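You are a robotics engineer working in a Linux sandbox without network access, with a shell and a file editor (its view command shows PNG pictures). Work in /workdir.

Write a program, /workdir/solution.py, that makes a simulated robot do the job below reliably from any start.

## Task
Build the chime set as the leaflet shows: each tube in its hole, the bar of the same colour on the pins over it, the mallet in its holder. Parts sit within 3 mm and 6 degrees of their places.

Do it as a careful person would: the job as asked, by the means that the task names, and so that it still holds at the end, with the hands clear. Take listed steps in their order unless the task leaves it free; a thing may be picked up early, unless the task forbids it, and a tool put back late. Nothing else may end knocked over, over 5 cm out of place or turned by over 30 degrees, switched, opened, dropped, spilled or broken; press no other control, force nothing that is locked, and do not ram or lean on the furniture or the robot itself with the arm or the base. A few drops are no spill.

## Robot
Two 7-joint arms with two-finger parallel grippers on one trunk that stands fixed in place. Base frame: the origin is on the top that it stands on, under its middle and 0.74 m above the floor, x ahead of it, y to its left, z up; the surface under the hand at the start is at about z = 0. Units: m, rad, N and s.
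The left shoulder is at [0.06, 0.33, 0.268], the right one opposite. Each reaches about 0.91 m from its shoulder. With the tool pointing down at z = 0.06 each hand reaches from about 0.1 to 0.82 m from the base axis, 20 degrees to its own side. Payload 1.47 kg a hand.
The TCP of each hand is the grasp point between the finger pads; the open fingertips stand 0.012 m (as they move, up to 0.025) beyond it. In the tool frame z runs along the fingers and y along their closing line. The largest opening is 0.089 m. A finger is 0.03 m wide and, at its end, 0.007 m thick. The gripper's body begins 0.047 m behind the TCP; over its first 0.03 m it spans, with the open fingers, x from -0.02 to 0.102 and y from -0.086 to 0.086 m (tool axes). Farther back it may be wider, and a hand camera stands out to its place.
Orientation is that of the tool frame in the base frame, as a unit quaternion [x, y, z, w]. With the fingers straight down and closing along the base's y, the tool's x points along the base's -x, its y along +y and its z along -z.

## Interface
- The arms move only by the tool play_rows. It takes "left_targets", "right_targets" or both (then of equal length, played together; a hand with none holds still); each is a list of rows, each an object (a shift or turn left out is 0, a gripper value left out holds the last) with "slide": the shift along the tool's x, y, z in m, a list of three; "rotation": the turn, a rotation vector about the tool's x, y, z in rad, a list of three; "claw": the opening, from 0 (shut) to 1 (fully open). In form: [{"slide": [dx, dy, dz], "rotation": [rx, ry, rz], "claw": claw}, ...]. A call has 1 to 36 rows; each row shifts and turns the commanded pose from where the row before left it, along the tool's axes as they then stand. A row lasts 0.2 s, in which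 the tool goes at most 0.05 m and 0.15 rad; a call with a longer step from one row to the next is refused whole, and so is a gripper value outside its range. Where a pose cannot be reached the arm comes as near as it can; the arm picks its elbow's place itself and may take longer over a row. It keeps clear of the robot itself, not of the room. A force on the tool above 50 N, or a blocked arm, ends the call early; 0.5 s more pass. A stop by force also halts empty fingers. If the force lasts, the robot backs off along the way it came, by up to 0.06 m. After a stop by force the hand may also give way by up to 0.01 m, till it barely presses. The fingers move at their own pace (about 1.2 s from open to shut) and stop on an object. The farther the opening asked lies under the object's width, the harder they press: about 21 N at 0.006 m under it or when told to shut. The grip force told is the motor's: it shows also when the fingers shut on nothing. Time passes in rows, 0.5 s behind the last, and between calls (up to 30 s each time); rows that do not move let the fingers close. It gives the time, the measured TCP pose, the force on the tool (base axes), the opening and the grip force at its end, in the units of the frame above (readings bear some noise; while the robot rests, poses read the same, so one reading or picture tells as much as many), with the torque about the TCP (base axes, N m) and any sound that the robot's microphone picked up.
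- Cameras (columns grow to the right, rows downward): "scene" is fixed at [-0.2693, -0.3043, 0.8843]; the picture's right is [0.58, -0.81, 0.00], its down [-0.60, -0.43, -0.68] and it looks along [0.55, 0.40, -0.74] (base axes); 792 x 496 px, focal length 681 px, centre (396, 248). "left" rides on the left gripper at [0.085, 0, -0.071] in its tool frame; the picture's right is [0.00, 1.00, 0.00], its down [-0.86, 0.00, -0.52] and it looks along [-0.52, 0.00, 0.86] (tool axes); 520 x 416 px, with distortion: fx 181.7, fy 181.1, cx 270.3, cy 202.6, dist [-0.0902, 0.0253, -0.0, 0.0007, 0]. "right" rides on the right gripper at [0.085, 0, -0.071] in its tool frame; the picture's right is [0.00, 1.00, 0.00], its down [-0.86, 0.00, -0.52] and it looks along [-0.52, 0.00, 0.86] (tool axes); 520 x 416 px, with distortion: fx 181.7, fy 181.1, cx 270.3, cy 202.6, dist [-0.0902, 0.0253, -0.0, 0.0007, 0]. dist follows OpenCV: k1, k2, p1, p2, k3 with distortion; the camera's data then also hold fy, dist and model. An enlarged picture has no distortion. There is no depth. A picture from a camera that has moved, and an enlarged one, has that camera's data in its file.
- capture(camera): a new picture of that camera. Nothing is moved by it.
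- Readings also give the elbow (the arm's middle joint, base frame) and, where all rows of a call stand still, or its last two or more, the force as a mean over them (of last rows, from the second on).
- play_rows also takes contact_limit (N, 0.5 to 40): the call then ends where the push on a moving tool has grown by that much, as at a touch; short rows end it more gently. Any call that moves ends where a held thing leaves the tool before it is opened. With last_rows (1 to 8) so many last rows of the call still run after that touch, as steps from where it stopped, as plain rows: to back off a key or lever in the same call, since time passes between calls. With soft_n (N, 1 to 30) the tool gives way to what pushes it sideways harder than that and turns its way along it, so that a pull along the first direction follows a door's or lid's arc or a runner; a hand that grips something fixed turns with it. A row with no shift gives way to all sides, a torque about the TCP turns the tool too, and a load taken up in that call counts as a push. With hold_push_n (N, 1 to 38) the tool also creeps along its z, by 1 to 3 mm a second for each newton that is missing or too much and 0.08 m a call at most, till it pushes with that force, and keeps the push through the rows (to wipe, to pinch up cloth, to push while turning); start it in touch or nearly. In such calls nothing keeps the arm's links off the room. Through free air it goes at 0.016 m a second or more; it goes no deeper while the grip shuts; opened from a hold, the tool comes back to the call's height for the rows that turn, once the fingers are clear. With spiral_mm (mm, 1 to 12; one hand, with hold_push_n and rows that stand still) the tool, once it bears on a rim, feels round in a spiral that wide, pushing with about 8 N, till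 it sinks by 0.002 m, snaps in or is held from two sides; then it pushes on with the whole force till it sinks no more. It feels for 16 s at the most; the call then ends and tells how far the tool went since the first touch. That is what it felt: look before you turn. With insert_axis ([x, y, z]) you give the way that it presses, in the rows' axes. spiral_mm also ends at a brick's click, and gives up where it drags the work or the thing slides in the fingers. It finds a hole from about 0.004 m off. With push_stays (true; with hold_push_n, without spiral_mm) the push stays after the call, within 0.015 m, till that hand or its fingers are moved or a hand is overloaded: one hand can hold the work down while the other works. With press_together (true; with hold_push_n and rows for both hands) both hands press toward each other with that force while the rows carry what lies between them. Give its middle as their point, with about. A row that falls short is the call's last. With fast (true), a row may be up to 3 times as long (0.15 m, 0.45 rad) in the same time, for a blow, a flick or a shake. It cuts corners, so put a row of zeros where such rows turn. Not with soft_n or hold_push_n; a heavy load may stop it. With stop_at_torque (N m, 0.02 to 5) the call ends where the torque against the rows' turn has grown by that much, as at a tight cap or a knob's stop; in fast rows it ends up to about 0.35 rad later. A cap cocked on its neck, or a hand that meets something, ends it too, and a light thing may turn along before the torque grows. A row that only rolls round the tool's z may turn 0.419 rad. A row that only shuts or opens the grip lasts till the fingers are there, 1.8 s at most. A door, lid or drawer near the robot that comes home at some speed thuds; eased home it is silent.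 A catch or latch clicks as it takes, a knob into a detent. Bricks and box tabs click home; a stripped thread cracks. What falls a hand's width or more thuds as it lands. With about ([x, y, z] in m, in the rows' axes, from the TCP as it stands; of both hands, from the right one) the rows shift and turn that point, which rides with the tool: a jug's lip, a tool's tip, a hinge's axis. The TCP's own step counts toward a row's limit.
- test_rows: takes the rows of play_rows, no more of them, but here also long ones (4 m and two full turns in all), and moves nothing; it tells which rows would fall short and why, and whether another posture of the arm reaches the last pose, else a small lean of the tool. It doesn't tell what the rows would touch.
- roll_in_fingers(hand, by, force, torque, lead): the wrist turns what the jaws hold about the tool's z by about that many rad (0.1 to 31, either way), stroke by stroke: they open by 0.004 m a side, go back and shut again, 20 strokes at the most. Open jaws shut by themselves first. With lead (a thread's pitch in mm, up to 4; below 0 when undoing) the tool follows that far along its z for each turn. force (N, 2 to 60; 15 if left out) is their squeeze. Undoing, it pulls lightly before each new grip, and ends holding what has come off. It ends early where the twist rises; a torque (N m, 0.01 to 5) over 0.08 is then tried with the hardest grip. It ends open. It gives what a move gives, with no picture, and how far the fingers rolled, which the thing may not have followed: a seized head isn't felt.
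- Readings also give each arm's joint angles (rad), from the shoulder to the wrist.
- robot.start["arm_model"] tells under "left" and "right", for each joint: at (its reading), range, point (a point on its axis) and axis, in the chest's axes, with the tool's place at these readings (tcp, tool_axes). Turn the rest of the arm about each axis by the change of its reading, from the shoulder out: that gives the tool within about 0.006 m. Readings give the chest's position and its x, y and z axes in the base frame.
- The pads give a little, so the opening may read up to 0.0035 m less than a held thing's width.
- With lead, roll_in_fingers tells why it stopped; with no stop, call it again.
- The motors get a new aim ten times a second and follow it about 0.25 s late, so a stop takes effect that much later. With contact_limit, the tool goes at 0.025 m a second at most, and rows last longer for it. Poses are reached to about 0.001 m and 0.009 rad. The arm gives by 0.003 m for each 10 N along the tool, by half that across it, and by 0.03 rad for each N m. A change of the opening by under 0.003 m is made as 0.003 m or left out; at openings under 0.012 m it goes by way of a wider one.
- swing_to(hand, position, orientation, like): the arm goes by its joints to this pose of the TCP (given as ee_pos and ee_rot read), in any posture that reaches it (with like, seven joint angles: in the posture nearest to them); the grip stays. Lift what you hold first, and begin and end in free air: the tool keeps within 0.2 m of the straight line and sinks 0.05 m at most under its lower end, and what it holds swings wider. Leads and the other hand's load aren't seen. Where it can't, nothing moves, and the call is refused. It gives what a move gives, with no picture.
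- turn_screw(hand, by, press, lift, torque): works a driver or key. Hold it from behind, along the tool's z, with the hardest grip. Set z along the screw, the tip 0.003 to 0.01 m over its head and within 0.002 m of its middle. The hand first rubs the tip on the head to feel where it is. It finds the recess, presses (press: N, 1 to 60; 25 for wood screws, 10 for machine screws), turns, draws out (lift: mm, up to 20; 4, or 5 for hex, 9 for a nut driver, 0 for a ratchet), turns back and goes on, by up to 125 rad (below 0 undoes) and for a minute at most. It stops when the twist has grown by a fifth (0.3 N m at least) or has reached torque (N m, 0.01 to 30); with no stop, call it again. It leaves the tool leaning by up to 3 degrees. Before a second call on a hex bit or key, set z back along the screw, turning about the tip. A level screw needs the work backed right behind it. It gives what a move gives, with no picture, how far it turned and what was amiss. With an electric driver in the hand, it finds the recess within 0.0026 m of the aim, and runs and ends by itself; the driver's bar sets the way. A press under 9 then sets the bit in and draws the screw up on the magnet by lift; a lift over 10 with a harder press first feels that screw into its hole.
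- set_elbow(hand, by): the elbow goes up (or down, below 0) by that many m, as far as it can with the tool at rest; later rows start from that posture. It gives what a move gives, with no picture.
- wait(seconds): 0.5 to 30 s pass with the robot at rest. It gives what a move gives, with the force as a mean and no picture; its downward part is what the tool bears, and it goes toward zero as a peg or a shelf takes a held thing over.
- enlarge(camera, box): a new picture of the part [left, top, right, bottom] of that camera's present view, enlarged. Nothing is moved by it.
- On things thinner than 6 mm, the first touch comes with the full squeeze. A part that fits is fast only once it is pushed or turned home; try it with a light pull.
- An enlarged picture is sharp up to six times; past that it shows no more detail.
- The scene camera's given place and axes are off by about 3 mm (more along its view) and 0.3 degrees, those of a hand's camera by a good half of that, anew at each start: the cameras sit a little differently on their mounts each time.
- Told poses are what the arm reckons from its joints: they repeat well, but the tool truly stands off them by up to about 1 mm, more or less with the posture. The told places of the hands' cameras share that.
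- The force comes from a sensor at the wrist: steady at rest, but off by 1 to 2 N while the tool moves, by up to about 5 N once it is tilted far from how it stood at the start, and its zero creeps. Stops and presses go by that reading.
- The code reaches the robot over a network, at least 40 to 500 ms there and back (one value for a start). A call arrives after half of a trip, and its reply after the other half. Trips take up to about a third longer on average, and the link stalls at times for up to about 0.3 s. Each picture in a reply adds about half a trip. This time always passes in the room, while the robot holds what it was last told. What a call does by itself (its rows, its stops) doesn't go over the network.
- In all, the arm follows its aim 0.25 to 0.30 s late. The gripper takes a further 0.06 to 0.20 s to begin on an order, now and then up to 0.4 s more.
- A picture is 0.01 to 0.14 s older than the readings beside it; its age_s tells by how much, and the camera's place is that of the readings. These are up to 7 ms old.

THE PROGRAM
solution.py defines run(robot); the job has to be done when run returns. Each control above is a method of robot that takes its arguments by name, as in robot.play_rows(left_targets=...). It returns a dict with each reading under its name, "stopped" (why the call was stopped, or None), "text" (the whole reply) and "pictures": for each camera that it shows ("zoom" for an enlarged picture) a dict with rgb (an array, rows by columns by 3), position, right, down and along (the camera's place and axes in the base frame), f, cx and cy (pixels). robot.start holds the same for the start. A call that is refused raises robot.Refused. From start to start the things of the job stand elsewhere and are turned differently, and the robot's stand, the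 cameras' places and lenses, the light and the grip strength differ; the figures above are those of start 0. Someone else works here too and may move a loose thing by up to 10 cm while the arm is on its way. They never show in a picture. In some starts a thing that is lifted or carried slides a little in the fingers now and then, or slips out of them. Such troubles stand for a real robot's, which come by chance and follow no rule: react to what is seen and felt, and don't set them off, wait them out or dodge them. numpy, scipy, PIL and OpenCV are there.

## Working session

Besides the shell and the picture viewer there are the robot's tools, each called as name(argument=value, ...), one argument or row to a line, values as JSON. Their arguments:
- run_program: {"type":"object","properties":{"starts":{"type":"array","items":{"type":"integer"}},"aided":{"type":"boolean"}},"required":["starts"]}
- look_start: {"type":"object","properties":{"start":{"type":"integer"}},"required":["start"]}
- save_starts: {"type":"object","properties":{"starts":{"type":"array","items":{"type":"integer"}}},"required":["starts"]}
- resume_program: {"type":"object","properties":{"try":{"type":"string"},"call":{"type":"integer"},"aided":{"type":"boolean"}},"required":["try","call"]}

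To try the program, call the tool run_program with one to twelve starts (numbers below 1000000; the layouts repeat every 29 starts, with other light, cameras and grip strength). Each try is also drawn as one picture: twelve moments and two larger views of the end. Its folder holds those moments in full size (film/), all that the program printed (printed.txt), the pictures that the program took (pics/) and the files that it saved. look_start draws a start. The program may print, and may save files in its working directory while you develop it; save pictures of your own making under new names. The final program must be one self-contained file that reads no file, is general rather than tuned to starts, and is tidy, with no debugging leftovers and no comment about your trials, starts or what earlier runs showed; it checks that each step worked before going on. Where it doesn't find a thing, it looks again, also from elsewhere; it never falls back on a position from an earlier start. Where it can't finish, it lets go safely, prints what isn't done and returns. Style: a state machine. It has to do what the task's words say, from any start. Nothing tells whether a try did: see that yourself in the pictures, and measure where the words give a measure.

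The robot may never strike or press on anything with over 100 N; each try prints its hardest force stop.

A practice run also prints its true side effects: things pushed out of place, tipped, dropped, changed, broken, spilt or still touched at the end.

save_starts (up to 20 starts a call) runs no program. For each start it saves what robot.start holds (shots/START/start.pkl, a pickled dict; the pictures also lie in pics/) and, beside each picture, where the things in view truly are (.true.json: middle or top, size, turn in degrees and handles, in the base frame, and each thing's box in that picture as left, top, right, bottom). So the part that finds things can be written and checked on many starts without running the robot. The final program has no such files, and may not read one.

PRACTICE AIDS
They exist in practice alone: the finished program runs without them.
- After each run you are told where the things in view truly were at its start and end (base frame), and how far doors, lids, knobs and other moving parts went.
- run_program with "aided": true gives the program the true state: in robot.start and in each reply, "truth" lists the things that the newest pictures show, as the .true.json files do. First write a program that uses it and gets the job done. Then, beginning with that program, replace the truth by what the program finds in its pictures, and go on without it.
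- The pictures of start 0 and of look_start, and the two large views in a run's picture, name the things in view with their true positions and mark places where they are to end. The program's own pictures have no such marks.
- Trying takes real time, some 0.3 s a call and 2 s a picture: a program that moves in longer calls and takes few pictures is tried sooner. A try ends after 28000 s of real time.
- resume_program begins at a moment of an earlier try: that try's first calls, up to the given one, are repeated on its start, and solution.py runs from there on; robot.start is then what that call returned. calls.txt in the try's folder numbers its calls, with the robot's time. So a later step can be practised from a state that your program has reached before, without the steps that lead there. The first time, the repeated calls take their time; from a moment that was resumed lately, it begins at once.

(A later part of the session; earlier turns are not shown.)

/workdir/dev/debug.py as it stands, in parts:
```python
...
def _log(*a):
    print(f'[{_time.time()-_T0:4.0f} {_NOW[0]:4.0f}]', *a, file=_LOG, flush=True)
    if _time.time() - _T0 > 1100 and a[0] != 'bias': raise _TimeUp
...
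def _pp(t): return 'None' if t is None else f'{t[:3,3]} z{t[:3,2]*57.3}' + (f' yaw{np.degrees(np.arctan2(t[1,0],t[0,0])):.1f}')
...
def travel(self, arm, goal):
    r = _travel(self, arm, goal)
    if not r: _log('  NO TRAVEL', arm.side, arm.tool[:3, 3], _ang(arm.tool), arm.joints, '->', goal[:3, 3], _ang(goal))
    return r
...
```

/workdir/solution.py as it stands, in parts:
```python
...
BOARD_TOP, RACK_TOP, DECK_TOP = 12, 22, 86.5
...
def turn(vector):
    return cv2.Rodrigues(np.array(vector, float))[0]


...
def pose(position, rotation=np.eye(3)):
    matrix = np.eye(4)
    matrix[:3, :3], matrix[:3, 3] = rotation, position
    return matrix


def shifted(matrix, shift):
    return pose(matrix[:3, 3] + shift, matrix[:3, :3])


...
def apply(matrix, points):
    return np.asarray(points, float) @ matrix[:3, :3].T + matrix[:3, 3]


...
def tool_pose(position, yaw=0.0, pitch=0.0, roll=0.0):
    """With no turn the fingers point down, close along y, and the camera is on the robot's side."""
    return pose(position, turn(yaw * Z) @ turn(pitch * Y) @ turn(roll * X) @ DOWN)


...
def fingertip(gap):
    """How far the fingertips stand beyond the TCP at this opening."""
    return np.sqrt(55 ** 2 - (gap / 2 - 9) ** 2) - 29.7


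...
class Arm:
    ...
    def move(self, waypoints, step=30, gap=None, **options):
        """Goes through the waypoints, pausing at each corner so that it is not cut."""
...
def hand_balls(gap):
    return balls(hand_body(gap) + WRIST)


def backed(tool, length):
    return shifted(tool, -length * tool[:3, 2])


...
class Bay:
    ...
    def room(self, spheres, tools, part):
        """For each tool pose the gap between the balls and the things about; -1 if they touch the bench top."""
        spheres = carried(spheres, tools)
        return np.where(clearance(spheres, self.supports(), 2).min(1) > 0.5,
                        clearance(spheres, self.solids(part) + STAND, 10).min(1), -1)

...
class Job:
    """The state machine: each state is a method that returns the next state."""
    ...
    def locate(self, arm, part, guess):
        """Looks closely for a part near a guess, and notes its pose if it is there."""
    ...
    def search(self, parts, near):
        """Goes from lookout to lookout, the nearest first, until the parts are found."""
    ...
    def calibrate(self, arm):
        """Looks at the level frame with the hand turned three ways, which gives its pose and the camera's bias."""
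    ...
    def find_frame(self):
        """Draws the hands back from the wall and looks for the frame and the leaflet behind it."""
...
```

```bash
cd /workdir; cat src/e_planner.py
```

```text
# ---------------------------------------------------------------- planning

Grip = namedtuple("Grip", "tool held width opening cost")
Goal = namedtuple("Goal", "kind tool rise cost")
Plan = namedtuple("Plan", "arm grip route kind")
SEAT, STAND_UP, LAY_DOWN = "seat", "stand up", "lay down"
RESTING, LOOSE = (10, 10, 0.3, 0.7, 0.7, 10), (10,) * 6
FOUND, SURE = 0.6, 0.8
HOVER, HEADROOM, RELEASE_PLAY, MAX_LEAN = 60, 16, 8, np.radians(58)


@functools.cache
def hand_balls(gap):
    return balls(hand_body(gap) + WRIST)


def backed(tool, length):
    return shifted(tool, -length * tool[:3, 2])


def grips_at(part, point, approach, closing, width, depth, cost):
    """Grips with a point of the part depth behind the fingertips; a leaning hand has it near the pads' low edge."""
    across = np.cross(closing, approach)
    rotation = np.column_stack([across, closing, approach])
    tool = pose(apply(part.pose, point) - rotation @ (-8 * across[2], 0, fingertip(width) - depth), rotation)
    cost += 2 * lean(tool) + 4 * abs(closing[2])
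    return [Grip(tool, inverse(tool) @ part.pose, width, min(width + play, FULL_OPENING), cost + extra)
            for play, extra in ((12, 0), (7, 0.8))]


def round_grips(part, along, radius, depth, cost):
    """The grips across a round part at a point of its axis, with the closing line about level."""
    axis = part.pose[:3, 2]
    level = unit(np.cross(axis, Z if abs(axis[2]) < 0.99 else X))
    grips = []
    for spin in np.radians(np.arange(0, 360, 15)):
        closing = turn(spin * axis) @ level
        for slant in np.radians(np.arange(-180, 180, 7.5 if abs(axis[2]) < 0.7 else 15)):
            approach = turn(slant * closing) @ -axis
            if abs(closing[2]) < 0.3 and -approach[2] > np.cos(MAX_LEAN):
                grips += grips_at(part, along * Z, approach, closing, 2 * radius, depth, cost)
    return grips


def grips_for(part):
    along, across, axis = part.pose[:3, :3].T
    if isinstance(part, Mallet):
        return round_grips(part, 0, BALL_RADIUS, 16 if axis[2] > 0.7 else 7, 0)
    grips = []
    if isinstance(part, Bar):
        for sense, slant, roll, depth in itertools.product(
                (1, -1), (0, 0.25, -0.25, 0.5, -0.5), (0, 0.2, -0.2, 0.3, -0.3), (5, 3.4, 1.9)):
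            leaning = turn(roll * along) @ turn(slant * across)
            grips += grips_at(part, part.foot / 2, leaning @ -axis, sense * leaning @ across,
                              BAR_WIDTH, depth, 0.7 * (5 - depth) + 2 * abs(slant) + 4 * abs(roll))
        return grips
    if axis[2] > -0.5:
        grips += round_grips(part, -COLLAR_HEIGHT / 2, COLLAR_RADIUS, 8, 0)
    if axis[2] < 0.5:
        grips += round_grips(part, 9 - part.length, TUBE_RADIUS, 6, 0.8)
    if abs(axis[2]) < 0.3:
        for sense, slant in itertools.product((1, -1), (0, 0.2, -0.2, 0.4, -0.4, 0.6, -0.6)):
            grips += grips_at(part, part.foot / 2, turn(slant * axis) @ unit(axis * axis[2] - Z), sense * axis,
                              part.length, 7, 1.0)
    return grips


def crossings(start, goal, turns, aisle):
    """Ways from one pose to another by one of the turns, the low and short ones first: rise, cross, sink."""
    first = tool_angles(start)
    for extra, pulled, slanted in itertools.product((0, 30, 70, 120, 180), (False, True), (False, True)):
        height = max(start[2, 3], goal[2, 3]) + extra
        if extra and height > 420 or slanted and max(lean(start), lean(goal)) < 0.1:
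            continue
        ends = []
        for end in (start, goal):
            way = end[:3, 2] / end[2, 2] if slanted else Z
            ends.append(shifted(end, way * (height - end[2, 3])))
        a, b = (np.array([aisle, end[1, 3], height]) if pulled else end[:3, 3] for end in ends)
        for winding, change in enumerate(turns):
            count = int(np.abs(change).max() // 1.2) + 1
            crossing = [tool_pose(a + (b - a) * k / count, *(first + change * k / count)) for k in range(count + 1)]
            yield winding, [ends[0], *crossing, ends[1], goal]


class Bay:
    """Knows where things are, and finds grips, goals and ways that keep clear of them."""

    def __init__(self):
        self.bench, self.frame, self.leaflet = Bench(), Frame(), Leaflet()
        self.tubes, self.bars, self.mallet = [Tube(n) for n in NOTES], [Bar(n) for n in NOTES], Mallet()
        self.parts = [*self.tubes, *self.bars, self.mallet]
        self.lying_place = None

    def solids(self, but=None):
        return [s for thing in (self.bench, self.frame, self.leaflet, *self.parts) if thing is not but
                for s in thing.solids()]

    def supports(self):
        return placed(self.bench.pose, self.bench.supports)

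    def floor(self, point):
        """The height of the deck, the rack, the board or the table under a point."""
        if (np.abs(apply(inverse(self.frame.pose), point)[:2]) < (62, 130)).all():
            return DECK_TOP
        x, y, _ = apply(inverse(self.bench.pose), point)
        if abs(x) < 45 and 160 < y < 376:
            return RACK_TOP
        return BOARD_TOP if abs(x) < 100 and -404 < y < 386 else 0

    def trials(self, eye, patch, part, rests):
        """The resting poses in which the part would show its colour on the line from the eye to the patch."""
        trials = []
        for (at, shifts), floor in itertools.product(rests, (0, BOARD_TOP, RACK_TOP, DECK_TOP)):
            mark = apply(at, part.mark)
            place = eye + (patch - eye) * (mark[2] + floor - eye[2]) / (patch[2] - eye[2])
            if self.floor(place) == floor:
                trials.append((shifted(at, place - mark), shifts))
        return trials

    def identify(self, view, part, patch):
        """The best fit of the part at rest where a patch of its colour shows."""
        others, rests, matches = self.solids(part) + STAND, part.rests(), []
        for some in (rests[:1], rests[1:]):
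            matches.append(recognise(view, part, self.trials(view.eye, patch, part, some), RESTING, others))
            if matches[-1].quality > SURE:
                break
        return best_of(matches)

    def candidates(self, view, part, centre, reach):
        """Poses in which a wide picture may show the part, the likeliest first."""
        coloured = [s for thing in (self.leaflet, *self.parts) if thing is not part for s in thing.solids(4)]
        points = patches(view, part.hues, centre * (1, 1, 0) + 15 * Z, reach)
        found = []
        for patch in points[~hidden(view.eye, points, coloured + self.bench.solids() + view.blinds)][:6]:
            found.append(self.identify(view, part, patch))
            if found[-1].quality > SURE:
                break
        return [match.pose for match in sorted(found, key=lambda match: -match.quality)[:3] if match.quality > 0.4]

    def seat(self, part):
        return self.frame.pose @ part.seat

    def seated(self, part, proud=0):
        if part.pose is None:
            return False
        off = inverse(self.seat(part)) @ part.pose
        aligned = min(off[2, 2], abs(off[0, 0]) if isinstance(part, Bar) else 1)
        return np.hypot(*off[:2, 3]) < part.play and -2.5 < off[2, 3] < 2.5 + proud and aligned > np.cos(0.1)

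    def lift(self, part, tool):
        """The way out of a grip: up until the part is free of any hole, stand or pins, then back."""
        foot = apply(part.pose, part.foot)
        rim = DECK_TOP + (PIN_TOP if isinstance(part, Bar) else HOLDER[2])
        if np.hypot(*(foot - self.frame.pose[:3, 3])[:2] / (75, 170)) > 1.25:
            rim = Bench.stand_top if isinstance(part, Mallet) else 0
        free = shifted(tool, Z * (8 + (max(rim - foot[2], 0) if part.pose[2, 2] > 0.9 else 0)))
        return [free, backed(free, 30)]

    def room(self, spheres, tools, part):
        """For each tool pose the gap between the balls and the things about; -1 if they touch the bench top."""
        spheres = carried(spheres, tools)
        return np.where(clearance(spheres, self.supports(), 2).min(1) > 0.5,
                        clearance(spheres, self.solids(part) + STAND, 10).min(1), -1)

    def follow(self, arm, joints, waypoints, part=None):
        """The joints after a move, or None if it is out of reach or takes a link too near to a thing."""
        followed = arm.follow(joints, waypoints)
        if followed is not None and clearance(followed[1], self.solids(part) + self.supports() + MAST).min() > 6:
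            return followed[0]
        return None

    def routes(self, arm, joints, start, goal, spheres, part=None):
        """Free ways to the goal, each with the joints at its end."""
        obstacles = self.solids(part) + self.supports() + STAND
        margin = min(12, clearance(carried(spheres, [start, goal]), obstacles).min() - 1.5)
        misses = [0, 0]
        for winding, waypoints in crossings(start, goal, arm.turns(joints, start, goal), max(self.bench.pose[0, 3] - 15, 250)):
            if misses[winding] >= 4:
                continue
            end = self.follow(arm, joints, [start] + waypoints, part)
            if end is None:
                misses[winding] += 1
            elif clearance(carried(spheres, between([start] + waypoints, 12, 0.08)), obstacles).min() > margin:
                yield waypoints, end

    def spots(self, part):
        """Level, free places on the board where a tube can be set down, the roomiest first."""
        places = apply(self.bench.pose, grid(35, 70, 105) + (0, -265, BOARD_TOP))
        room = clearance(np.column_stack([places + 30 * Z, np.zeros(len(places))]), self.solids(part) + STAND, 150)
        return [places[k] for k in np.argsort(-room)[:6] if room[k] > 45]

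    def goals(self, arm, part, kind, grip):
        """Tool poses that put a part, held in this grip, onto its seat or onto a free spot; the best first."""
        held = inverse(grip.held)
        if kind == LAY_DOWN:
            place, rise = self.lying_place, HEADROOM
            sideways = (place[:3, :3] @ held[:3, :3])[:, 2]
            axis = place[:3, 2]
            spin = turn_between(unit(sideways - axis * (axis @ sideways)), unit(axis * axis[2] - Z))
            tools = [pose(place[:3, 3], spin @ place[:3, :3]) @ held]
        else:
            places = [self.seat(part)] if kind == SEAT else [pose(spot - part.foot) for spot in self.spots(part)]
            rise = HEADROOM + (part.travel if kind == SEAT else 0)
            spins = np.radians(np.arange(0, 360, 180 if isinstance(part, Bar) else 15 if kind == SEAT else 30))
            if isinstance(part, Bar):
                spins = spins[[int((grip.tool @ grip.held)[:3, 0] @ places[0][:3, 0] < 0)]]
            else:
                spins = spins - tool_angles(held)[0]
            tools = [place @ pose((0, 0, 0), turn(spin * Z)) @ held for place in places for spin in spins]
        tools = [tool for tool in tools if lean(tool) < MAX_LEAN + 0.1]
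        spheres = hand_balls(grip.width + RELEASE_PLAY)
        goals = []
        for short in (0, 2, 4, 6) if kind == SEAT else (0,):
            if not tools:
                break
            gaps = self.room(spheres, [shifted(tool, short * Z) for tool in tools], part)
            for tool, gap in zip(tools, gaps):
                yaw = tool_angles(tool)[0]
                cost = 0.3 * abs(arm.twist(tool) - arm.twist(grip.tool)) + 0.1 * (short - gap) + arm.effort(tool)
                if gap > 1:
                    goals.append(Goal(kind, shifted(tool, short * Z), rise - short,
                                      cost + 2 * (kind == SEAT) * abs(np.sin(yaw))))
            tools = [tool for tool, gap in zip(tools, gaps) if gap <= 1]
        return sorted(goals, key=lambda goal: goal.cost)

    def carries(self, arm, joints, start, part, grip, goals):
        """The goals that the loaded hand can get to, each with its way."""
        hand = hand_balls(grip.width)
        loaded = np.vstack([hand, balls(placed(grip.held, part.body), 5)])
        for goal in goals:
            above = shifted(goal.tool, goal.rise * Z)
            if self.room(hand, between([above, goal.tool], 8, 1) + [backed(goal.tool, HOVER)], part).min() < 1:
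                continue
            for route, end in itertools.islice(self.routes(arm, joints, start, above, loaded, part), 2):
                if self.follow(arm, end, [above, goal.tool, backed(goal.tool, HOVER)], part) is not None:
                    yield goal, route
                    break

    def free_grips(self, part):
        """The grips in which the open hand touches nothing; tight ones cost more."""
        grips, free = grips_for(part), []
        for opening in {grip.opening for grip in grips}:
            alike = [grip for grip in grips if grip.opening == opening]
            gaps = self.room(hand_balls(opening), [grip.tool for grip in alike], part)
            free += [grip._replace(cost=grip.cost + 2.5 * (1 - gap / 10) ** 2) for grip, gap in zip(alike, gaps) if gap > 1]
        return free

    def pick(self, arms, part, kind, allows):
        """The best arm, grip and way there from which the part can be put to a goal of this kind."""
        options = [(grip.cost + arm.effort(grip.tool) + 0.6 * arm.parked(), arm, grip)
                   for grip in self.free_grips(part) for arm in arms]
        refusals = failures = 0
        for _, arm, grip in sorted(options, key=lambda option: option[0]):
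            if refusals > 12 or failures > 80:
                break
            if kind != LAY_DOWN and grip.held[2, 2] > -np.cos(MAX_LEAN + 0.1):
                continue
            hover, lift = backed(grip.tool, HOVER), self.lift(part, grip.tool)
            if self.room(hand_balls(grip.opening), between([hover, grip.tool, *lift], 6, 1), part).min() < 1:
                continue
            goals = self.goals(arm, part, kind, grip)
            ways = self.routes(arm, arm.joints, arm.tool, hover, hand_balls(max(grip.opening, round(arm.gap)))) if goals else ()
            for route, joints in itertools.islice(ways, 1):
                joints = self.follow(arm, joints, [hover, grip.tool, *lift], part)
                carries = () if joints is None else self.carries(arm, joints, lift[-1], part, grip, goals[:12])
                for goal, onward in itertools.islice(carries, 2):
                    if allows(arm, [*route, grip.tool, *lift, *onward, goal.tool]):
                        return Plan(arm, grip, route, kind)
                    refusals += 1
            failures += bool(goals)
        return None

    def find_lying_place(self, arms, part, allows):
        """A pose in which the tube, once laid there, can be taken with a leaning hand and stood up."""
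        actual = part.pose
        try:
            for spot, angle in itertools.product(self.spots(part), np.radians((-90, -135, 180, 135, 90, -45, 45, 0))):
                part.pose = part.lying(spot, heading(angle))
                plan = self.pick(arms, part, STAND_UP, allows)
                if plan and self.room(hand_balls(plan.grip.opening + 20), [backed(plan.grip.tool, 6)], part)[0] >= 10:
                    return part.pose
        finally:
            part.pose = actual
        return None

    def plan(self, arms, part, allows):
        """How to take a part: straight to its seat if that can be done, else by way of a better pose."""
        plan = self.pick(arms, part, SEAT, allows) if part.pose[2, 2] > 0.9 or not isinstance(part, Tube) else None
        if plan is None and isinstance(part, Tube):
            plan = self.pick(arms, part, STAND_UP, allows)
            if plan is None:
                self.lying_place = self.find_lying_place(arms, part, allows)
                plan = self.lying_place is not None and self.pick(arms, part, LAY_DOWN, allows)
        return plan
```

```bash
cd /workdir; cat src/f_job.py; cat dev/debug.py
```

```text
# ---------------------------------------------------------------- the job

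# Places to look from: the arm, the tool's place in the bench's axes, and its yaw in degrees.
LOOKOUTS = (("right", (-10, -230, 330), 180), ("left", (-10, 270, 330), 180), ("right", (-10, -20, 330), 180),
            ("right", (-10, -380, 330), 180), ("left", (-10, 130, 300), 90), ("right", (-10, -170, 300), -90),
            ("right", (0, -150, 300), 90), ("left", (-10, 400, 300), 135))
STILL = (1.5, 1.5, 0.5, 0.05, 0.05, 0.2)
MOST_TRIES, MOST_ENTRIES = 10, 6


def surroundings(thing, at, margin):
    """Points that span the thing at a pose, with a margin."""
    spheres = balls(placed(at, thing.body), 6)
    return (spheres[:, None, :3] + grid(1, 1, 1, 1) * (spheres[:, 3:, None] + margin)).reshape(-1, 3)


def strayed(part, a, b):
    """The most by which an end of the part differs between two poses."""
    ends = np.array([X, -X]) * part.length / 2 if isinstance(part, Bar) else np.array([np.zeros(3), part.foot])
    return np.linalg.norm(apply(a, ends) - apply(b, ends), axis=1).max()


class Job:
    """The state machine: each state is a method that returns the next state."""

    def __init__(self, robot):
        self.robot, self.bay = robot, Bay()
        self.arms = {side: Arm(robot, side) for side in ("left", "right")}
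        self.arm = self.part = self.plan = self.grip = self.goal = None
        self.entries = self.checks = 0

    def run(self):
        state = self.find_frame
        while state:
            state = state()

    # ------------------------------------------------------------ moving and looking

    def travel(self, arm, goal):
        """Takes an empty hand to a pose by a free way."""
        if distance(arm.tool, goal) < 5 and np.allclose(arm.tool[:3, :3], goal[:3, :3], atol=0.05):
            return True
        routes = self.bay.routes(arm, arm.joints, arm.tool, goal, hand_balls(round(arm.gap)))
        for route, _ in itertools.islice(routes, 6):
            if arm.allows(route):
                return not arm.move(route)
        return False

    def make_way(self, arm):
        """Parks the other arm."""
        return all(self.travel(other, other.parking) for other in self.arms.values() if other is not arm)

    def allows(self, arm, waypoints):
        return self.make_way(arm) and arm.allows(waypoints)

    def visit(self, arm, place, yaw):
        """Takes a hand to a place given in the bench's axes."""
        self.make_way(arm)
        return self.travel(arm, self.bay.bench.pose @ tool_pose(place, np.radians(yaw)))

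    def locate(self, arm, part, guess):
        """Looks closely for a part near a guess, and notes its pose if it is there."""
        view = arm.look(surroundings(part, guess, 20))
        if view is None:
            return False
        others = self.bay.solids(part) + STAND
        match = recognise(view, part, [(guess, grid(2, 16, 16))], RESTING, others)
        if match.quality < SURE:
            loose = recognise(view, part, [(guess, grid(3, 12, 12, 12))], LOOSE, others)
            match = loose if loose.quality > match.quality + 0.1 else match
        if match.quality > FOUND:
            part.pose = match.pose
        return match.quality > FOUND

    def scan(self, arm, parts):
        """Looks for missing parts from where the hand is: first in a wide picture, then closely."""
        bay, centre = self.bay, arm.tool[:3, 3] * (1, 1, 0)
        wide = arm.look(centre + grid(250, 250, 250))
        for part in parts:
            if part is bay.mallet and self.locate(arm, part, bay.bench.pose @ pose(Bench.stand + part.length * Z)):
                continue
            for guess in bay.candidates(wide, part, centre, 300):
                match = bay.identify(arm.look(surroundings(part, guess, 20)) or wide, part, apply(guess, part.mark))
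                if match.quality > FOUND:
                    part.pose = match.pose
                    break

    def search(self, parts, near):
        """Goes from lookout to lookout, the nearest first, until the parts are found."""
        near = apply(inverse(self.bay.bench.pose), near)
        for part in parts:
            part.pose = None
        for side, place, yaw in sorted(LOOKOUTS, key=lambda lookout: abs(lookout[1][1] - near[1]) + 2 * abs(180 - abs(lookout[2]))):
            missing = [part for part in parts if part.pose is None]
            if missing and self.visit(self.arms[side], place, yaw):
                self.scan(self.arms[side], missing)

    def calibrate(self, arm):
        """Looks at the level frame with the hand turned three ways, which gives its pose and the camera's bias."""
        frame = self.bay.frame
        slopes, values = [np.diag([0.02, 0.02, 1, 0.05, 0.05, 0.05, 50, 50, 50])], [np.zeros(9)]
        for yaw in (90, 135, 180):
            if not self.visit(arm, (0, 0, 200), arm.sign * yaw):
                continue
            view = arm.look(apply(frame.pose, grid(75, 75, 75)))
            match = recognise(view, frame, [(frame.pose, grid(2, 16, 16))], (10, 10, 10, 2, 2, 2), [])
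            if match.quality > FOUND:
                centre = match.pose[:3, 3]
                slopes += [np.hstack([np.diag([1, 1, 0]), -view.axes, np.cross(np.eye(3), centre - view.eye) @ view.axes]),
                           200 * np.hstack([np.diag([0, 0, 1]), np.zeros((3, 3)), -view.axes])]
                values += [centre - frame.pose[:3, 3], 200 * turn_vector(match.pose[:3, :3] @ frame.pose[:3, :3].T)]
        change = np.linalg.lstsq(np.vstack(slopes), np.concatenate(values), rcond=None)[0]
        frame.pose = pose(frame.pose[:3, 3] + change[:3] * (1, 1, 0), turn(change[2] * Z) @ frame.pose[:3, :3])
        arm.bias = arm.bias + change[3:]
        return len(values) >= 5

    def holds(self):
        return -5 < self.arm.gap - self.grip.width < 4

    def inspect(self, with_frame):
        """Measures how the part sits in the hand and, in the same picture, where the frame is."""
        arm, part, bay = self.arm, self.part, self.bay
        guess, axes = arm.tool @ self.grip.held, arm.tool[:3, :3]
        points = surroundings(part, guess, 8)
        if with_frame:
            points = np.vstack([points, apply(bay.seat(part), part.foot + part.travel * Z) + grid(25, 25, 25)])
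        view, others = arm.look(points), bay.solids(part)
        spread = (4, 1, 4, 5 if isinstance(part, Mallet) or abs(axes[2, 1]) > 0.1 else 1.5, 6, 1.5)
        match = recognise(view, part, [(guess, grid(1, 4, 1, 4) @ axes.T)], spread, others, axes)
        if match.quality < SURE:
            pinch = apply(arm.tool, (0, 0, fingertip(arm.gap) - 8))
            swings = [pose(pinch, turn(angle * axes[:, 1])) @ pose(-pinch) for angle in np.radians(np.arange(-40, 41, 4))]
            slid = recognise(view, part, [(swing @ guess, grid(2, 20, 0, 20) @ axes.T) for swing in swings], spread, others, axes)
            match = slid if slid.quality > match.quality + 0.1 else match
        if match.quality < 0.5:
            return False
        part.pose = match.pose
        self.grip = self.grip._replace(held=inverse(arm.tool) @ part.pose)
        if with_frame:
            match = fit(view, bay.frame, bay.frame.pose, STILL, 2.5, [s for p in bay.parts for s in p.solids(1)])
            if match.quality > FOUND:
                bay.frame.pose = match.pose
        return True

    # ------------------------------------------------------------ states

    def find_frame(self):
        """Draws the hands back from the wall and looks for the frame and the leaflet behind it."""
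        bay, left = self.bay, self.arms["left"]
        for arm in self.arms.values():
            arm.move([tool_pose((280, arm.tool[1, 3], 360))], gap=44)
        places = [(pose(cell + (280, 120, DECK_TOP)), grid(3, 45, 45)) for cell in grid(90, 90, 180)]
        for y in (left.tool[1, 3], 200, -50):
            lookout = tool_pose((280, y, 360))
            if not left.allows([lookout]) or left.move([lookout]):
                continue
            views = [arm.look(grid(500, 500, 500) + 500 * X) for arm in self.arms.values()]
            views.append(View(self.robot.capture(camera="scene")["pictures"]["scene"]))
            for view in views:
                match = recognise(view, bay.frame, places, (10, 10, 1, 0.1, 0.1, 3), [])
                if match.quality > SURE and match.seen > 100:
                    level = turn(turn_vector(match.pose[:3, :3])[2] * Z)
                    bay.bench.pose = pose(match.pose[:3, 3] * (1, 1, 0), level)
                    bay.frame.pose = shifted(bay.bench.pose, DECK_TOP * Z)
                    behind = bay.bench.pose @ Bench.leaflet
                    trials = [(behind @ pose((0, 0, 0), turn(angle * Z)), grid(3, 15, 90)) for angle in (-0.04, 0, 0.04)]
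                    match = best_of(recognise(view, bay.leaflet, trials, (5, 10, 1, 0.3, 0.3, 1), bay.frame.solids(8))
                                    for view in views)
                    bay.leaflet.pose = match.pose if match.quality > 0.5 else behind
                    return self.survey
        print("The frame was not found; nothing was built.")
        return None

    def survey(self):
        bay = self.bay
        for side, parts, y in (("left", bay.bars, 270), ("right", [bay.mallet, *bay.tubes], -230)):
            self.calibrate(self.arms[side])
            bay.bench.pose = shifted(bay.frame.pose, -DECK_TOP * Z)
            self.search(parts, apply(bay.bench.pose, y * Y))
        return self.choose

    def choose(self):
        """Takes up the next part of the leaflet's present step for which there is a way."""
        bay = self.bay
        tubes = [tube for tube in bay.tubes if not bay.seated(tube)]
        bars = [bar for bar, tube in zip(bay.bars, bay.tubes) if not bay.seated(bar) and tube not in tubes]
        for step in (tubes, bars, [] if bay.seated(bay.mallet) else [bay.mallet]):
            step = [part for part in step if part.tries < MOST_TRIES]
            known = [part for part in step if part.pose is not None]
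            for part in sorted(known, key=lambda part: (part.pose[2, 2] < 0.9, distance(part.pose, bay.frame.pose))):
                self.plan = bay.plan(list(self.arms.values()), part, self.allows)
                if self.plan:
                    self.arm, self.part, self.grip = self.plan.arm, part, self.plan.grip
                    part.tries += 1
                    return self.approach
            if step:
                for part in step:
                    part.tries += 3
                self.search(step, (known or [bay.frame])[0].pose[:3, 3])
                return self.choose
        return self.check

    def approach(self):
        """Goes to just above the part and looks at it again."""
        arm, part, planned = self.arm, self.part, self.part.pose
        if arm.move(self.plan.route, gap=self.grip.opening):
            return self.recover
        if not self.locate(arm, part, planned):
            return self.recover
        tool = part.pose @ inverse(self.grip.held)
        way = between([backed(tool, HOVER), tool], 6, 1)
        if strayed(part, planned, part.pose) > 8 or self.bay.room(hand_balls(self.grip.opening), way, part).min() < 0.3:
            return self.choose
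        self.grip = self.grip._replace(tool=tool)
        return self.grasp

    def grasp(self):
        arm, tool = self.arm, self.grip.tool
        arm.move([backed(tool, 30)], step=15)
        for back in (3, 0):
            if arm.move([backed(tool, back)], step=5, contact_limit=6):
                arm.move([backed(arm.tool, 40)], step=10)
                return self.recover
        arm.set_gap(0)
        if not self.holds():
            arm.set_gap(self.grip.opening)
            arm.move([backed(tool, HOVER)], step=15)
            return self.recover
        arm.move(self.bay.lift(self.part, tool), step=10)
        self.entries = 0
        return self.carry if self.holds() else self.recover

    def carry(self):
        """Takes the part to above its goal."""
        arm, part, bay = self.arm, self.part, self.bay
        grip = self.grip._replace(tool=arm.tool)
        part.pose = arm.tool @ grip.held
        for goal, route in itertools.islice(bay.carries(arm, arm.joints, arm.tool, part, grip,
                                                        bay.goals(arm, part, self.plan.kind, grip)), 6):
            if arm.allows(route + [goal.tool]):
                self.goal = goal
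                arm.move(route + [shifted(route[-1], (goal.kind == SEAT) * part.sidestep * Y)], step=35)
                return self.align if self.holds() else self.recover
        return self.put_aside

    def align(self):
        """Corrects the goal for the way the part sits in the hand."""
        arm, part, bay, goal = self.arm, self.part, self.bay, self.goal
        self.entries += 1
        if self.entries > MOST_ENTRIES:
            return self.put_aside
        seating, held = goal.kind == SEAT, self.grip.held
        target = inverse(bay.frame.pose) @ goal.tool @ held
        beside = shifted(goal.tool, goal.rise * Z + seating * part.sidestep * Y)
        if distance(arm.tool, beside) > 3:
            arm.move([beside], step=15)
        if not self.holds():
            return self.recover
        if not self.inspect(seating):
            return self.align
        if strayed(part, held, self.grip.held) > 5:
            return self.carry
        self.goal = goal._replace(tool=bay.frame.pose @ target @ inverse(self.grip.held))
        return self.lower

    def lower(self):
        """Closes in on the mouth by the arm's readings, then feels the part down to its goal."""
        arm, part, (kind, tool, rise, _) = self.arm, self.part, self.goal
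        mouth = rise - HEADROOM
        arm.move([shifted(tool, (mouth + 10) * Z)], step=10)
        stopped = any(arm.move([shifted(tool, (mouth + height) * Z)], step=3, contact_limit=6) for height in (5, 2))
        if not stopped:
            heights = [*np.arange(mouth + 1, mouth - 5, -1), *np.arange(mouth - 6, 3, -4)] if mouth else []
            heights += [3, 2, 1, 0, -1] if mouth else [1, 0, -1, -2]
            arm.play([shifted(tool, height * Z) for height in heights], contact_limit=7)
        if not self.holds():
            return self.recover
        above = arm.tool[2, 3] - tool[2, 3]
        if above < 4 and (not isinstance(part, Bar) or not self.inspect(False) or self.bay.seated(part, part.travel - mouth + 2)):
            return self.release
        arm.move([shifted(arm.tool, (rise - above) * Z)], step=8)
        return self.align

    def release(self):
        """Lets go, draws back and looks where the part has come to rest."""
        arm, part = self.arm, self.part
        guess = self.goal.tool @ self.grip.held
        if self.goal.kind == SEAT:
            guess[2, 3] = self.bay.seat(part)[2, 3]
        arm.set_gap(self.grip.width + RELEASE_PLAY)
        arm.move([backed(arm.aim, HOVER)], step=15)
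        arm.raise_elbow()
        return self.choose if self.locate(arm, part, guess) else self.recover

    def put_aside(self):
        """Sets a part that cannot be seated in this grip down on a free spot of the board."""
        arm, part, bay = self.arm, self.part, self.bay
        loaded = np.vstack([hand_balls(self.grip.width), balls(placed(self.grip.held, part.body), 5)])
        spheres = carried(loaded, [arm.tool])[0]
        lowest = (spheres[:, 2] - spheres[:, 3]).min()
        centre = apply(arm.tool @ self.grip.held, part.foot / 2)
        for spot in bay.spots(part):
            above = shifted(arm.tool, spot - centre * (1, 1, 0) + (20 - lowest) * Z)
            route, _ = next(bay.routes(arm, arm.joints, arm.tool, above, loaded, part), (None, None))
            if route and arm.allows(route):
                arm.move(route)
                break
        arm.move([shifted(arm.tool, -40 * Z)], step=2, contact_limit=4)
        arm.set_gap(self.grip.width + RELEASE_PLAY)
        arm.move([backed(arm.tool, HOVER)], step=12)
        return self.recover

    def recover(self):
        """The part is not where it was thought to be: gets clear, and looks for it and the loose parts like it."""
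        arm, bay = self.arm, self.bay
        near = arm.tool[:3, 3]
        self.part.pose = None
        if arm.gap < 20:
            arm.set_gap(30)
        self.search([self.part], near)
        return self.choose

    def check(self):
        """Looks the finished set over once more, and takes up again whatever is out of place."""
        bay, arm = self.bay, self.arm or self.arms["right"]
        self.checks += 1
        if self.checks < 3 and self.visit(arm, (-10, -50, 310), 180):
            for part in (*bay.bars, bay.mallet):
                if bay.seated(part) and not (self.locate(arm, part, part.pose) and bay.seated(part)):
                    self.part = part
                    return self.recover
        return self.finish

    def finish(self):
        for arm in self.arms.values():
            self.travel(arm, arm.parking)
        undone = [part.name for part in self.bay.parts if not self.bay.seated(part)]
        print("Not in place: " + ", ".join(undone) + "." if undone else "The chime set is built.")


def run(robot):
    Job(robot).run()


# ---- development only
import time as _time, pickle as _pickle
np.set_printoptions(precision=1, suppress=True, linewidth=200)
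_LOG = open('log.txt', 'w'); _VIEWS = []; _T0 = _time.time(); _NOW = [0.0]
class _TimeUp(BaseException): pass
def _log(*a):
    print(f'[{_time.time()-_T0:4.0f} {_NOW[0]:4.0f}]', *a, file=_LOG, flush=True)
    if _time.time() - _T0 > 1100 and a[0] != 'bias': raise _TimeUp
def _ang(t): return np.degrees(tool_angles(t)).round().astype(int)
def _pp(t): return 'None' if t is None else f'{t[:3,3]} z{t[:3,2]*57.3}' + (f' yaw{np.degrees(np.arctan2(t[1,0],t[0,0])):.1f}')
_read = Arm.read
def read(self, reply):
    _NOW[0] = reply['time_s']; return _read(self, reply)
Arm.read = read
_play = Arm.play
def play(self, rows, gap=None, **o):
    s = _play(self, rows, gap, **o)
    _log(f'    play {self.side} n{len(rows)} {o.get("contact_limit","")} -> {self.tool[:3,3]} {np.degrees(tool_angles(self.tool))} gap{self.gap:.1f} F{self.force} q{self.joints}', s or ''); return s
Arm.play = play
_allows = Arm.allows
def allows(self, w):
    r = _allows(self, w)
    if not r:
        try: t = self.robot.test_rows(**{self.side + "_targets": rows_along(between([self.aim] + w, 500, 1.5))})['text'][:300]
        except self.robot.Refused as e: t = str(e)[:200]
        _log('    NOT ALLOWED', self.side, w[-1][:3, 3], _ang(w[-1]), t.replace('\n', ' '))
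    return r
Arm.allows = allows
_raise = Arm.raise_elbow
def raise_elbow(self):
    q, t = self.joints, self.tool; _raise(self)
    if q is not self.joints: _log('    elbow', q, '->', self.joints, (self.tool - t)[:3, 3])
Arm.raise_elbow = raise_elbow
_look = Arm.look
def look(self, *a, **k):
    v = _look(self, *a, **k)
    if v is not None:
        v.number = len(_VIEWS); v.fits = []
        _VIEWS.append(dict(png=cv2.imencode('.png', np.clip(v.rgb + .5, 0, 255).astype(np.uint8))[1], fits=v.fits, tool=self.tool, gap=self.gap,
                           **{k: getattr(v, k) for k in ('eye', 'axes', 'focal', 'centre', 'distortion', 'size')}))
    return v
Arm.look = look
def _note(view, thing, m, start, spread, others):
    if hasattr(view, 'fits') and m.pose is not None: view.fits.append((thing.name, m.pose, m.quality, start, tuple(spread), [tuple(s) for s in others]))
    _log(f'    fit v{getattr(view,"number","-")} {thing.name} q{m.quality:.2f} n{m.seen} {_pp(m.pose)}', '' if m.pose is None or start is None else f'd{(m.pose-start)[:3,3]}')
_recognise, _fit, _depth = recognise, fit, [0]
def recognise(view, thing, trials, spread, others, *a):
    _depth[0] += 1; m = _recognise(view, thing, trials, spread, others, *a); _depth[0] -= 1
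    if m.quality > 0.45 or len(trials) == 1 and spread != RESTING: _note(view, thing, m, trials[0][0] if len(trials) == 1 else None, spread, others)
    return m
def fit(view, thing, start, spread, reach, others, *a):
    m = _fit(view, thing, start, spread, reach, others, *a)
    if not _depth[0]: _note(view, thing, m, start, spread, others)
    return m
_travel = Job.travel
def travel(self, arm, goal):
    r = _travel(self, arm, goal)
    if not r: _log('  NO TRAVEL', arm.side, arm.tool[:3, 3], _ang(arm.tool), arm.joints, '->', goal[:3, 3], _ang(goal))
    return r
Job.travel = travel
_plan = Bay.plan
def plan(self, arms, part, allows):
    t = _time.time(); p = _plan(self, arms, part, allows)
    if p: _log(f'  plan {part.name} {p.arm.side} {p.kind} at{p.grip.tool[:3,3]} {_ang(p.grip.tool)} w{p.grip.width:.0f}/{p.grip.opening:.0f} c{p.grip.cost:.1f} {_time.time()-t:.1f}s')
    else: _log(f'  NO PLAN {part.name} {_pp(part.pose)} {_time.time()-t:.1f}s')
    return p
Bay.plan = plan
def _run(self):
    state = self.find_frame; states = []
    try:
        while state:
            _log(state.__name__.upper(), self.part.name if self.part else '')
            if state.__name__ == 'lower': _log('  goal', self.goal.kind, self.goal.tool[:3, 3], np.degrees(tool_angles(self.goal.tool)), 'rise', self.goal.rise, 'held', _pp(self.grip.held))
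            if state.__name__ == 'choose':
                states.append(dict(poses={t.name: t.pose for t in (self.bay.bench, self.bay.frame, self.bay.leaflet, *self.bay.parts)}, arms={s: (a.tool, a.joints, a.gap, a.bias) for s, a in self.arms.items()}))
            state = state()
    except _TimeUp:
        print('practice time cap')
    finally:
        _log('bias', [(a.bias[:3], a.bias[3:] * 57.3) for a in self.arms.values()], 'frame', _pp(self.bay.frame.pose))
        _pickle.dump((_VIEWS, states), open('views.pkl', 'wb'))
Job.run = _run
```

```bash
cd /workdir; cat dev/p1.py dev/vw.py dev/ed.py dev/truth.py dev/lib.py; cat /tmp/d.py; ls dev shots | head -80; ls runs
```

```text
from lib import *
import pickle, truth
def world(k):
    T=truth.things(k); bay=Bay(); b=1000*np.array(T['chime work board']['centre'])
    bay.bench.pose=pose((b[0],b[1]+9,0)); bay.frame.pose=pose((b[0],b[1]+9,87))
    l=1000*np.array(T['chime set leaflet']['centre']); bay.leaflet.pose=pose((l[0]-55,l[1],0))
    for n,t,br in zip(NOTES,bay.tubes,bay.bars):
        d=T['tube '+n.colour]; c=1000*np.array(d['centre'])
        if d['tilt']<20: t.pose=pose((c[0],c[1],1000*d['foot_top_z'][1]))
        else:
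            u=heading(np.radians(d['yaw']-90)); out=(c-b)*(1,0,0) if abs(c[0]-b[0])>100 else (c-b)*(0,1,0)
            t.pose=t.lying(c*(1,1,0),u*np.sign(u@out))
        br.pose=pose((b[0],b[1]+dict(orange=189,green=233,red=277,blue=321,yellow=365)[n.colour],27))
    bay.mallet.pose=pose((b[0]+55,b[1]-350,177))
    return bay
def planar(arm):
    if abs(arm.joints[2])<.6: return
    j=arm.joints
    for _ in range(60):
        t,p,ax=arm.kinematics(j); J=np.hstack([np.cross(ax,t[:3,3]-p)/1000,ax]).T; n=np.linalg.svd(J)[2][-1]
        n*=np.sign(n[:3]@np.cross(ax[:3],p[3]-p[:3])[:,2]); k=arm.track(j+.06*n,arm.tool)
        if arm.kinematics(k)[1][3,2]<=p[3,2] or (np.abs(k)[[0,2,4,6]]>3).any() or k[3]>max(3.1,j[3]) or k[1]<-2: break
        j=k
    arm.joints=j
def sim(arm,w):
    f=arm.follow(arm.joints,[arm.tool]+w); assert f is not None
    arm.joints=f[0]; arm.tool=w[-1]
def goto(bay,arm,g):
    r=next(bay.routes(arm,arm.joints,arm.tool,g,hand_balls(arm.gap)),None)
    if r is None: print('  NO ROUTE',arm.side,arm.tool[:3,3],g[:3,3]); return
    sim(arm,r[0]); return True
def ang(t): return np.degrees(tool_angles(t)).round().astype(int)
if __name__=='__main__':
  for k in map(int,sys.argv[1:]):
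    class Rb: start=pickle.load(open(f'/workdir/shots/{k}/start.pkl','rb'))
    arms=[Arm(Rb,s) for s in('left','right')]; bay=world(k); print('start',k)
    look={a.side:tool_pose(apply(bay.bench.pose,(-10,y,330)),np.pi) for a,y in zip(arms,(270,-230))}
    for a in arms:
        sim(a,[tool_pose((280,a.tool[1,3],360))]); a.gap=40; goto(bay,a,look[a.side])
    order=sorted(bay.tubes,key=lambda t:-round(t.pose[2,2]))+[bay.bars[i] for i in (3,1,0,4,2)]+[bay.mallet]
    for part in order:
        for _ in range(4):
            t=time.time(); pl=bay.plan(arms,part,lambda a,w:all(o is a or o.parked() or goto(bay,o,o.parking) for o in arms))
            if not pl: print('  FAIL',part.name,part.pose[:3,3]); break
            a,g=pl.arm,pl.grip; lift=bay.lift(part,g.tool); sim(a,pl.route+[g.tool]); q=a.joints; sim(a,lift)
            goal,route=next(bay.carries(a,a.joints,a.tool,part,g,bay.goals(a,part,pl.kind,g)))
            gap=bay.room(hand_balls(g.opening),[g.tool],part)[0]
            sim(a,route+[goal.tool]); part.pose=bay.seat(part) if pl.kind==SEAT else goal.tool@g.held
            if len(sys.argv)<4 or abs(a.joints[2])>1.2 or abs(q[2])>1.2 or pl.kind!=SEAT or g.cost>1.5 and isinstance(part,Tube) or time.time()-t>3: print(f'  {part.name:12s} {a.side:5s} {pl.kind:8s} at{g.tool[:3,3].round()} {ang(g.tool)} w{g.width:.0f}/{g.opening:.0f} gap{gap:.1f} c{g.cost:.1f} -> {goal.tool[:3,3].round()} {ang(goal.tool)} h{max(w[2,3] for w in route):.0f} q{q.round(1)} {time.time()-t:.1f}s')
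            sim(a,[backed(goal.tool,HOVER)]); planar(a)
            if pl.kind==SEAT: break
from lib import *
import pickle
def rundir(n): return sorted(glob.glob(f'/workdir/runs/{int(n):03d}_*'))[0]
def loadrun(n): return pickle.load(open(rundir(n)+'/views.pkl','rb'))
def mkview(o):
    v=View.__new__(View); v.__dict__.update({k:o[k] for k in('eye','axes','focal','centre','distortion','size')})
    v.rgb=cv2.imdecode(o['png'],1).astype(np.float32); v.layers={}; v.blinds=placed(o['tool'],hand_body(o['gap']),1); return v
_b=Bay(); THINGS={t.name:t for t in(_b.frame,_b.leaflet,*_b.parts)}
def mkbay(state):
    bay=Bay()
    for t in(bay.bench,bay.frame,bay.leaflet,*bay.parts): t.pose=state['poses'][t.name]
    return bay
if __name__=='__main__':
    V,S=loadrun(sys.argv[1]); ims=[]
    for k in map(int,sys.argv[2:]):
        o=V[k]; v=mkview(o); best={}
        for f in o['fits']:
            if f[0] not in best or f[2]>best[f[0]][2]: best[f[0]]=f
        im=np.clip(v.rgb,0,255).astype(np.uint8)[:,:,::-1].copy()
        for name,at,q,st,sp,others in best.values():
            P,N,K=v.edges(THINGS[name],at,[Solid(*s) for s in others])
            for p,kk in zip(v.project(P),K): cv2.circle(im,tuple(np.round(p*16).astype(int).tolist()),16,[(255,255,0),(0,255,0),(255,0,0),(255,0,255)][kk],-1,cv2.LINE_AA,4)
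        cv2.putText(im,f'{k} '+' '.join(f'{f[0]}:{f[2]:.2f}' for f in best.values()),(4,14),0,.45,(255,255,255),1,cv2.LINE_AA); ims.append(im)
    n=len(ims); mont(ims,'/workdir/view/m1.png',min(n,3 if n!=4 else 2) if n<10 else 4,1 if n<=4 else .8 if n<10 else .62)
def edit(p,*pairs):
    p='/workdir/'+p; s=open(p).read()
    for a,b in pairs:
        assert s.count(a)>=1,(p,a)
        s=s.replace(a,b)
    open(p,'w').write(s)
def cut(p,start,end,new):
    p='/workdir/'+p; s=open(p).read(); a=s.index(start); b=s.index(end,a) if end else len(s); open(p,'w').write(s[:a]+new+s[b:])
import json, numpy as np, glob
LEN={0.075:'red',0.066:'orange',0.058:'yellow',0.048:'green',0.042:'blue'}
BLEN={0.158:'red',0.149:'orange',0.141:'yellow',0.129:'green',0.122:'blue'}
def things(k):
    out={}
    for cam in ('scene','left','right'):
        for t in json.load(open(f'/workdir/shots/{k}/pics/000_{cam}.true.json'))['things']:
            n=t['name']
            if n=='resonator tube': n='tube '+LEN[min(LEN,key=lambda l:abs(l-t['size'][2]))]
            if n=='chime bar': n='bar '+BLEN[min(BLEN,key=lambda l:abs(l-t['size'][1]))]
            out[n]=t
    return out
if __name__=='__main__':
    for k in range(29):
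        T=things(k); b=T['chime work board']['centre']
        s=f"{k:2d} B({b[0]:.3f},{b[1]:.2f}) L({T['chime set leaflet']['centre'][0]-b[0]:.3f},{T['chime set leaflet']['centre'][1]-b[1]:+.3f}) "
        for c in LEN.values():
            t=T.get('tube '+c)
            if not t: s+=f' {c[0]}:?'; continue
            s+=f" {c[0]}({t['centre'][0]:.3f},{t['centre'][1]:+.3f}"+(f" LY{t['yaw']:.0f} z{t['centre'][2]:.3f}" if t['tilt']>20 else '')+')'
        print(s)
import sys, json, glob, os, time
sys.path.insert(0,'/workdir/dev')
_src=''.join(open(f).read() for f in sorted(glob.glob('/workdir/src/[a-y]_*.py')))
open('/tmp/joined.py','w').write(_src)
exec(compile(_src,'/tmp/joined.py','exec'))
from mont import mont
np.set_printoptions(precision=2,suppress=True,linewidth=170)
def load(path):
    d=json.load(open(path.replace('.png','.json')))
    d['rgb']=cv2.imread(path)[:,:,::-1].copy()
    return d
CAM=np.array([85,0,-71.])
CAMAX=np.array([[0,1,0],[-0.8553,0,-0.5182],[-0.5182,0,0.8553]]).T
def tool_of(v):
    R=v.axes@CAMAX.T
    return pose(v.eye-R@CAM,R)
def draw(v,items,scale=1.5,others=()):
    im=cv2.resize(np.clip(v.rgb,0,255).astype(np.uint8)[:,:,::-1],None,fx=scale,fy=scale,interpolation=cv2.INTER_CUBIC)
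    for th,at in items:
        P,N,K=v.edges(th,at,list(others))
        for p,k in zip(v.project(P),K):
            cv2.circle(im,tuple(np.round(((p+.5)*scale-.5)*16).astype(int).tolist()),20,[(255,255,0),(0,255,0),(255,0,0),(255,0,255)][k],-1,cv2.LINE_AA,4)
    return im
def show(at): return f'{at[:3,3]} z{at[:3,2]*57.3} x{at[:3,0]*57.3}'
def wire(v,im,solids,scale=1.5,col=(0,255,0)):
    for s in solids:
        if s.round:
            a=np.linspace(0,2*np.pi,25); L=[np.column_stack([s.half[0]*np.cos(a),s.half[0]*np.sin(a),0*a+z]) for z in(-s.half[2],s.half[2])]
        else:
            C=np.array(list(itertools.product((-1,1),repeat=3)))
            L=[np.linspace(a,b,12)*s.half for a in C for b in C if np.abs(a-b).sum()==2 and (a<=b).all()]
        for l in L:
            P=apply(s.pose,l)
            if ((P-v.eye)@v.axes[:,2]<10).any(): continue
            cv2.polylines(im,[np.round(((v.project(P)+.5)*scale-.5)*16).astype(np.int32)],False,col,1,cv2.LINE_AA,4)
    return im
import sys; sys.path.insert(0,'/workdir/dev')
from vw import *
V,S=loadrun(sys.argv[1])
for k,o in enumerate(V[:int(sys.argv[2])]):
    best={}
    for f in o['fits']:
        if f[0] not in best or f[2]>best[f[0]][2]: best[f[0]]=f
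    v=mkview(o)
    for name,at,q,st,sp,others in best.values():
        if name in('frame','leaflet'): continue
        m=fit(v,THINGS[name],at,sp,3,[Solid(*s) for s in others]); print(f'{k}:{name[0]}{name.split()[-1][0]} {q:.2f}>{m.quality:.2f}',end=' | ')
dev:
base.py
collect1.py
debug.py
ed.py
g1.py
g2.py
g3.py
lib.py
mont.py
p1.py
s1.py
s2.py
t1.py
t2.py
t3.py
t4.py
t5.py
t6.py
truth.py
v1.py
vis0.py
vw.py

shots:
0
1
10
11
12
13
14
15
16
17
18
19
2
20
21
22
23
24
25
26
27
28
3
4
5
6
7
8
9
003_start7
004_start0
005_start0
006_start0
007_start0
008_start0
009_start2
010_start0
```

View /workdir/start0/pics/000_scene.png

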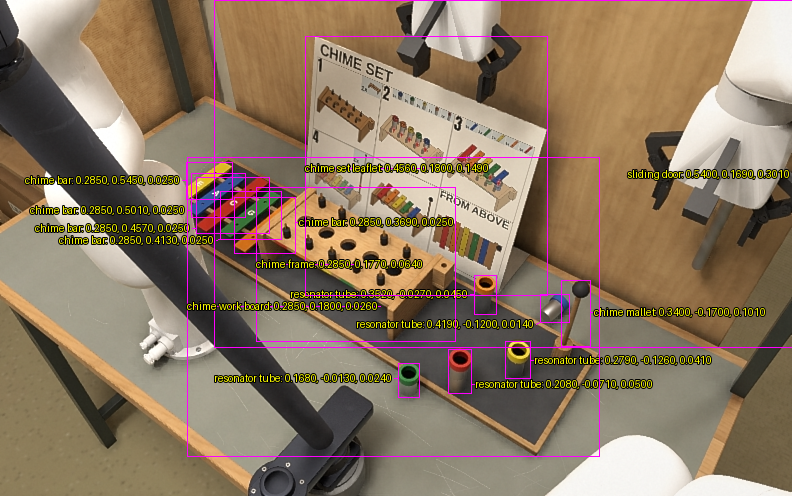

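```bash
cd /workdir; cat > dev/x1.py <<'EOF'

def run(robot):
    job = Job(robot); bay = job.bay; arm = job.arms['left']
    job.find_frame(); job.calibrate(arm); bay.bench.pose = shifted(bay.frame.pose, -DECK_TOP * Z)
    job.search(bay.bars, apply(bay.bench.pose, 270 * Y))
    bar = bay.bars[1]; _log('bar', _pp(bar.pose), 'frame', _pp(bay.frame.pose))
    c = bar.pose[:3, 3].copy()
    job.travel(arm, tool_pose(c * (1, 1, 0) + 170 * Z, np.pi)); job.locate(arm, bar, bar.pose); c = bar.pose[:3, 3].copy()
    for gap, roll in ((33, 0), (33, -0.12), (33, -0.24)):
        tip = c - 5 * Z
        R = turn(roll * X) @ tool_pose((0, 0, 0), np.pi)[:3, :3]
        tool = pose(tip - R[:, 2] * fingertip(26), R)
        arm.move([backed(tool, 70)], gap=gap); arm.move([backed(tool, 50)], step=10)
        s = arm.move([tool], step=2, contact_limit=3)
        _log('RESULT', gap, roll, s, (arm.tool - tool)[:3, 3], 'model', bay.room(hand_balls(gap), [arm.tool, tool], bar))
        robot.enlarge(camera='scene', box=[100, 60, 400, 260])
        arm.move([backed(tool, 70)], step=10)
    _pickle.dump((_VIEWS, []), open('views.pkl', 'wb'))
EOF
cat src/[a-y]_*.py dev/debug.py dev/x1.py > solution.py
```

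```text
(no output)
```

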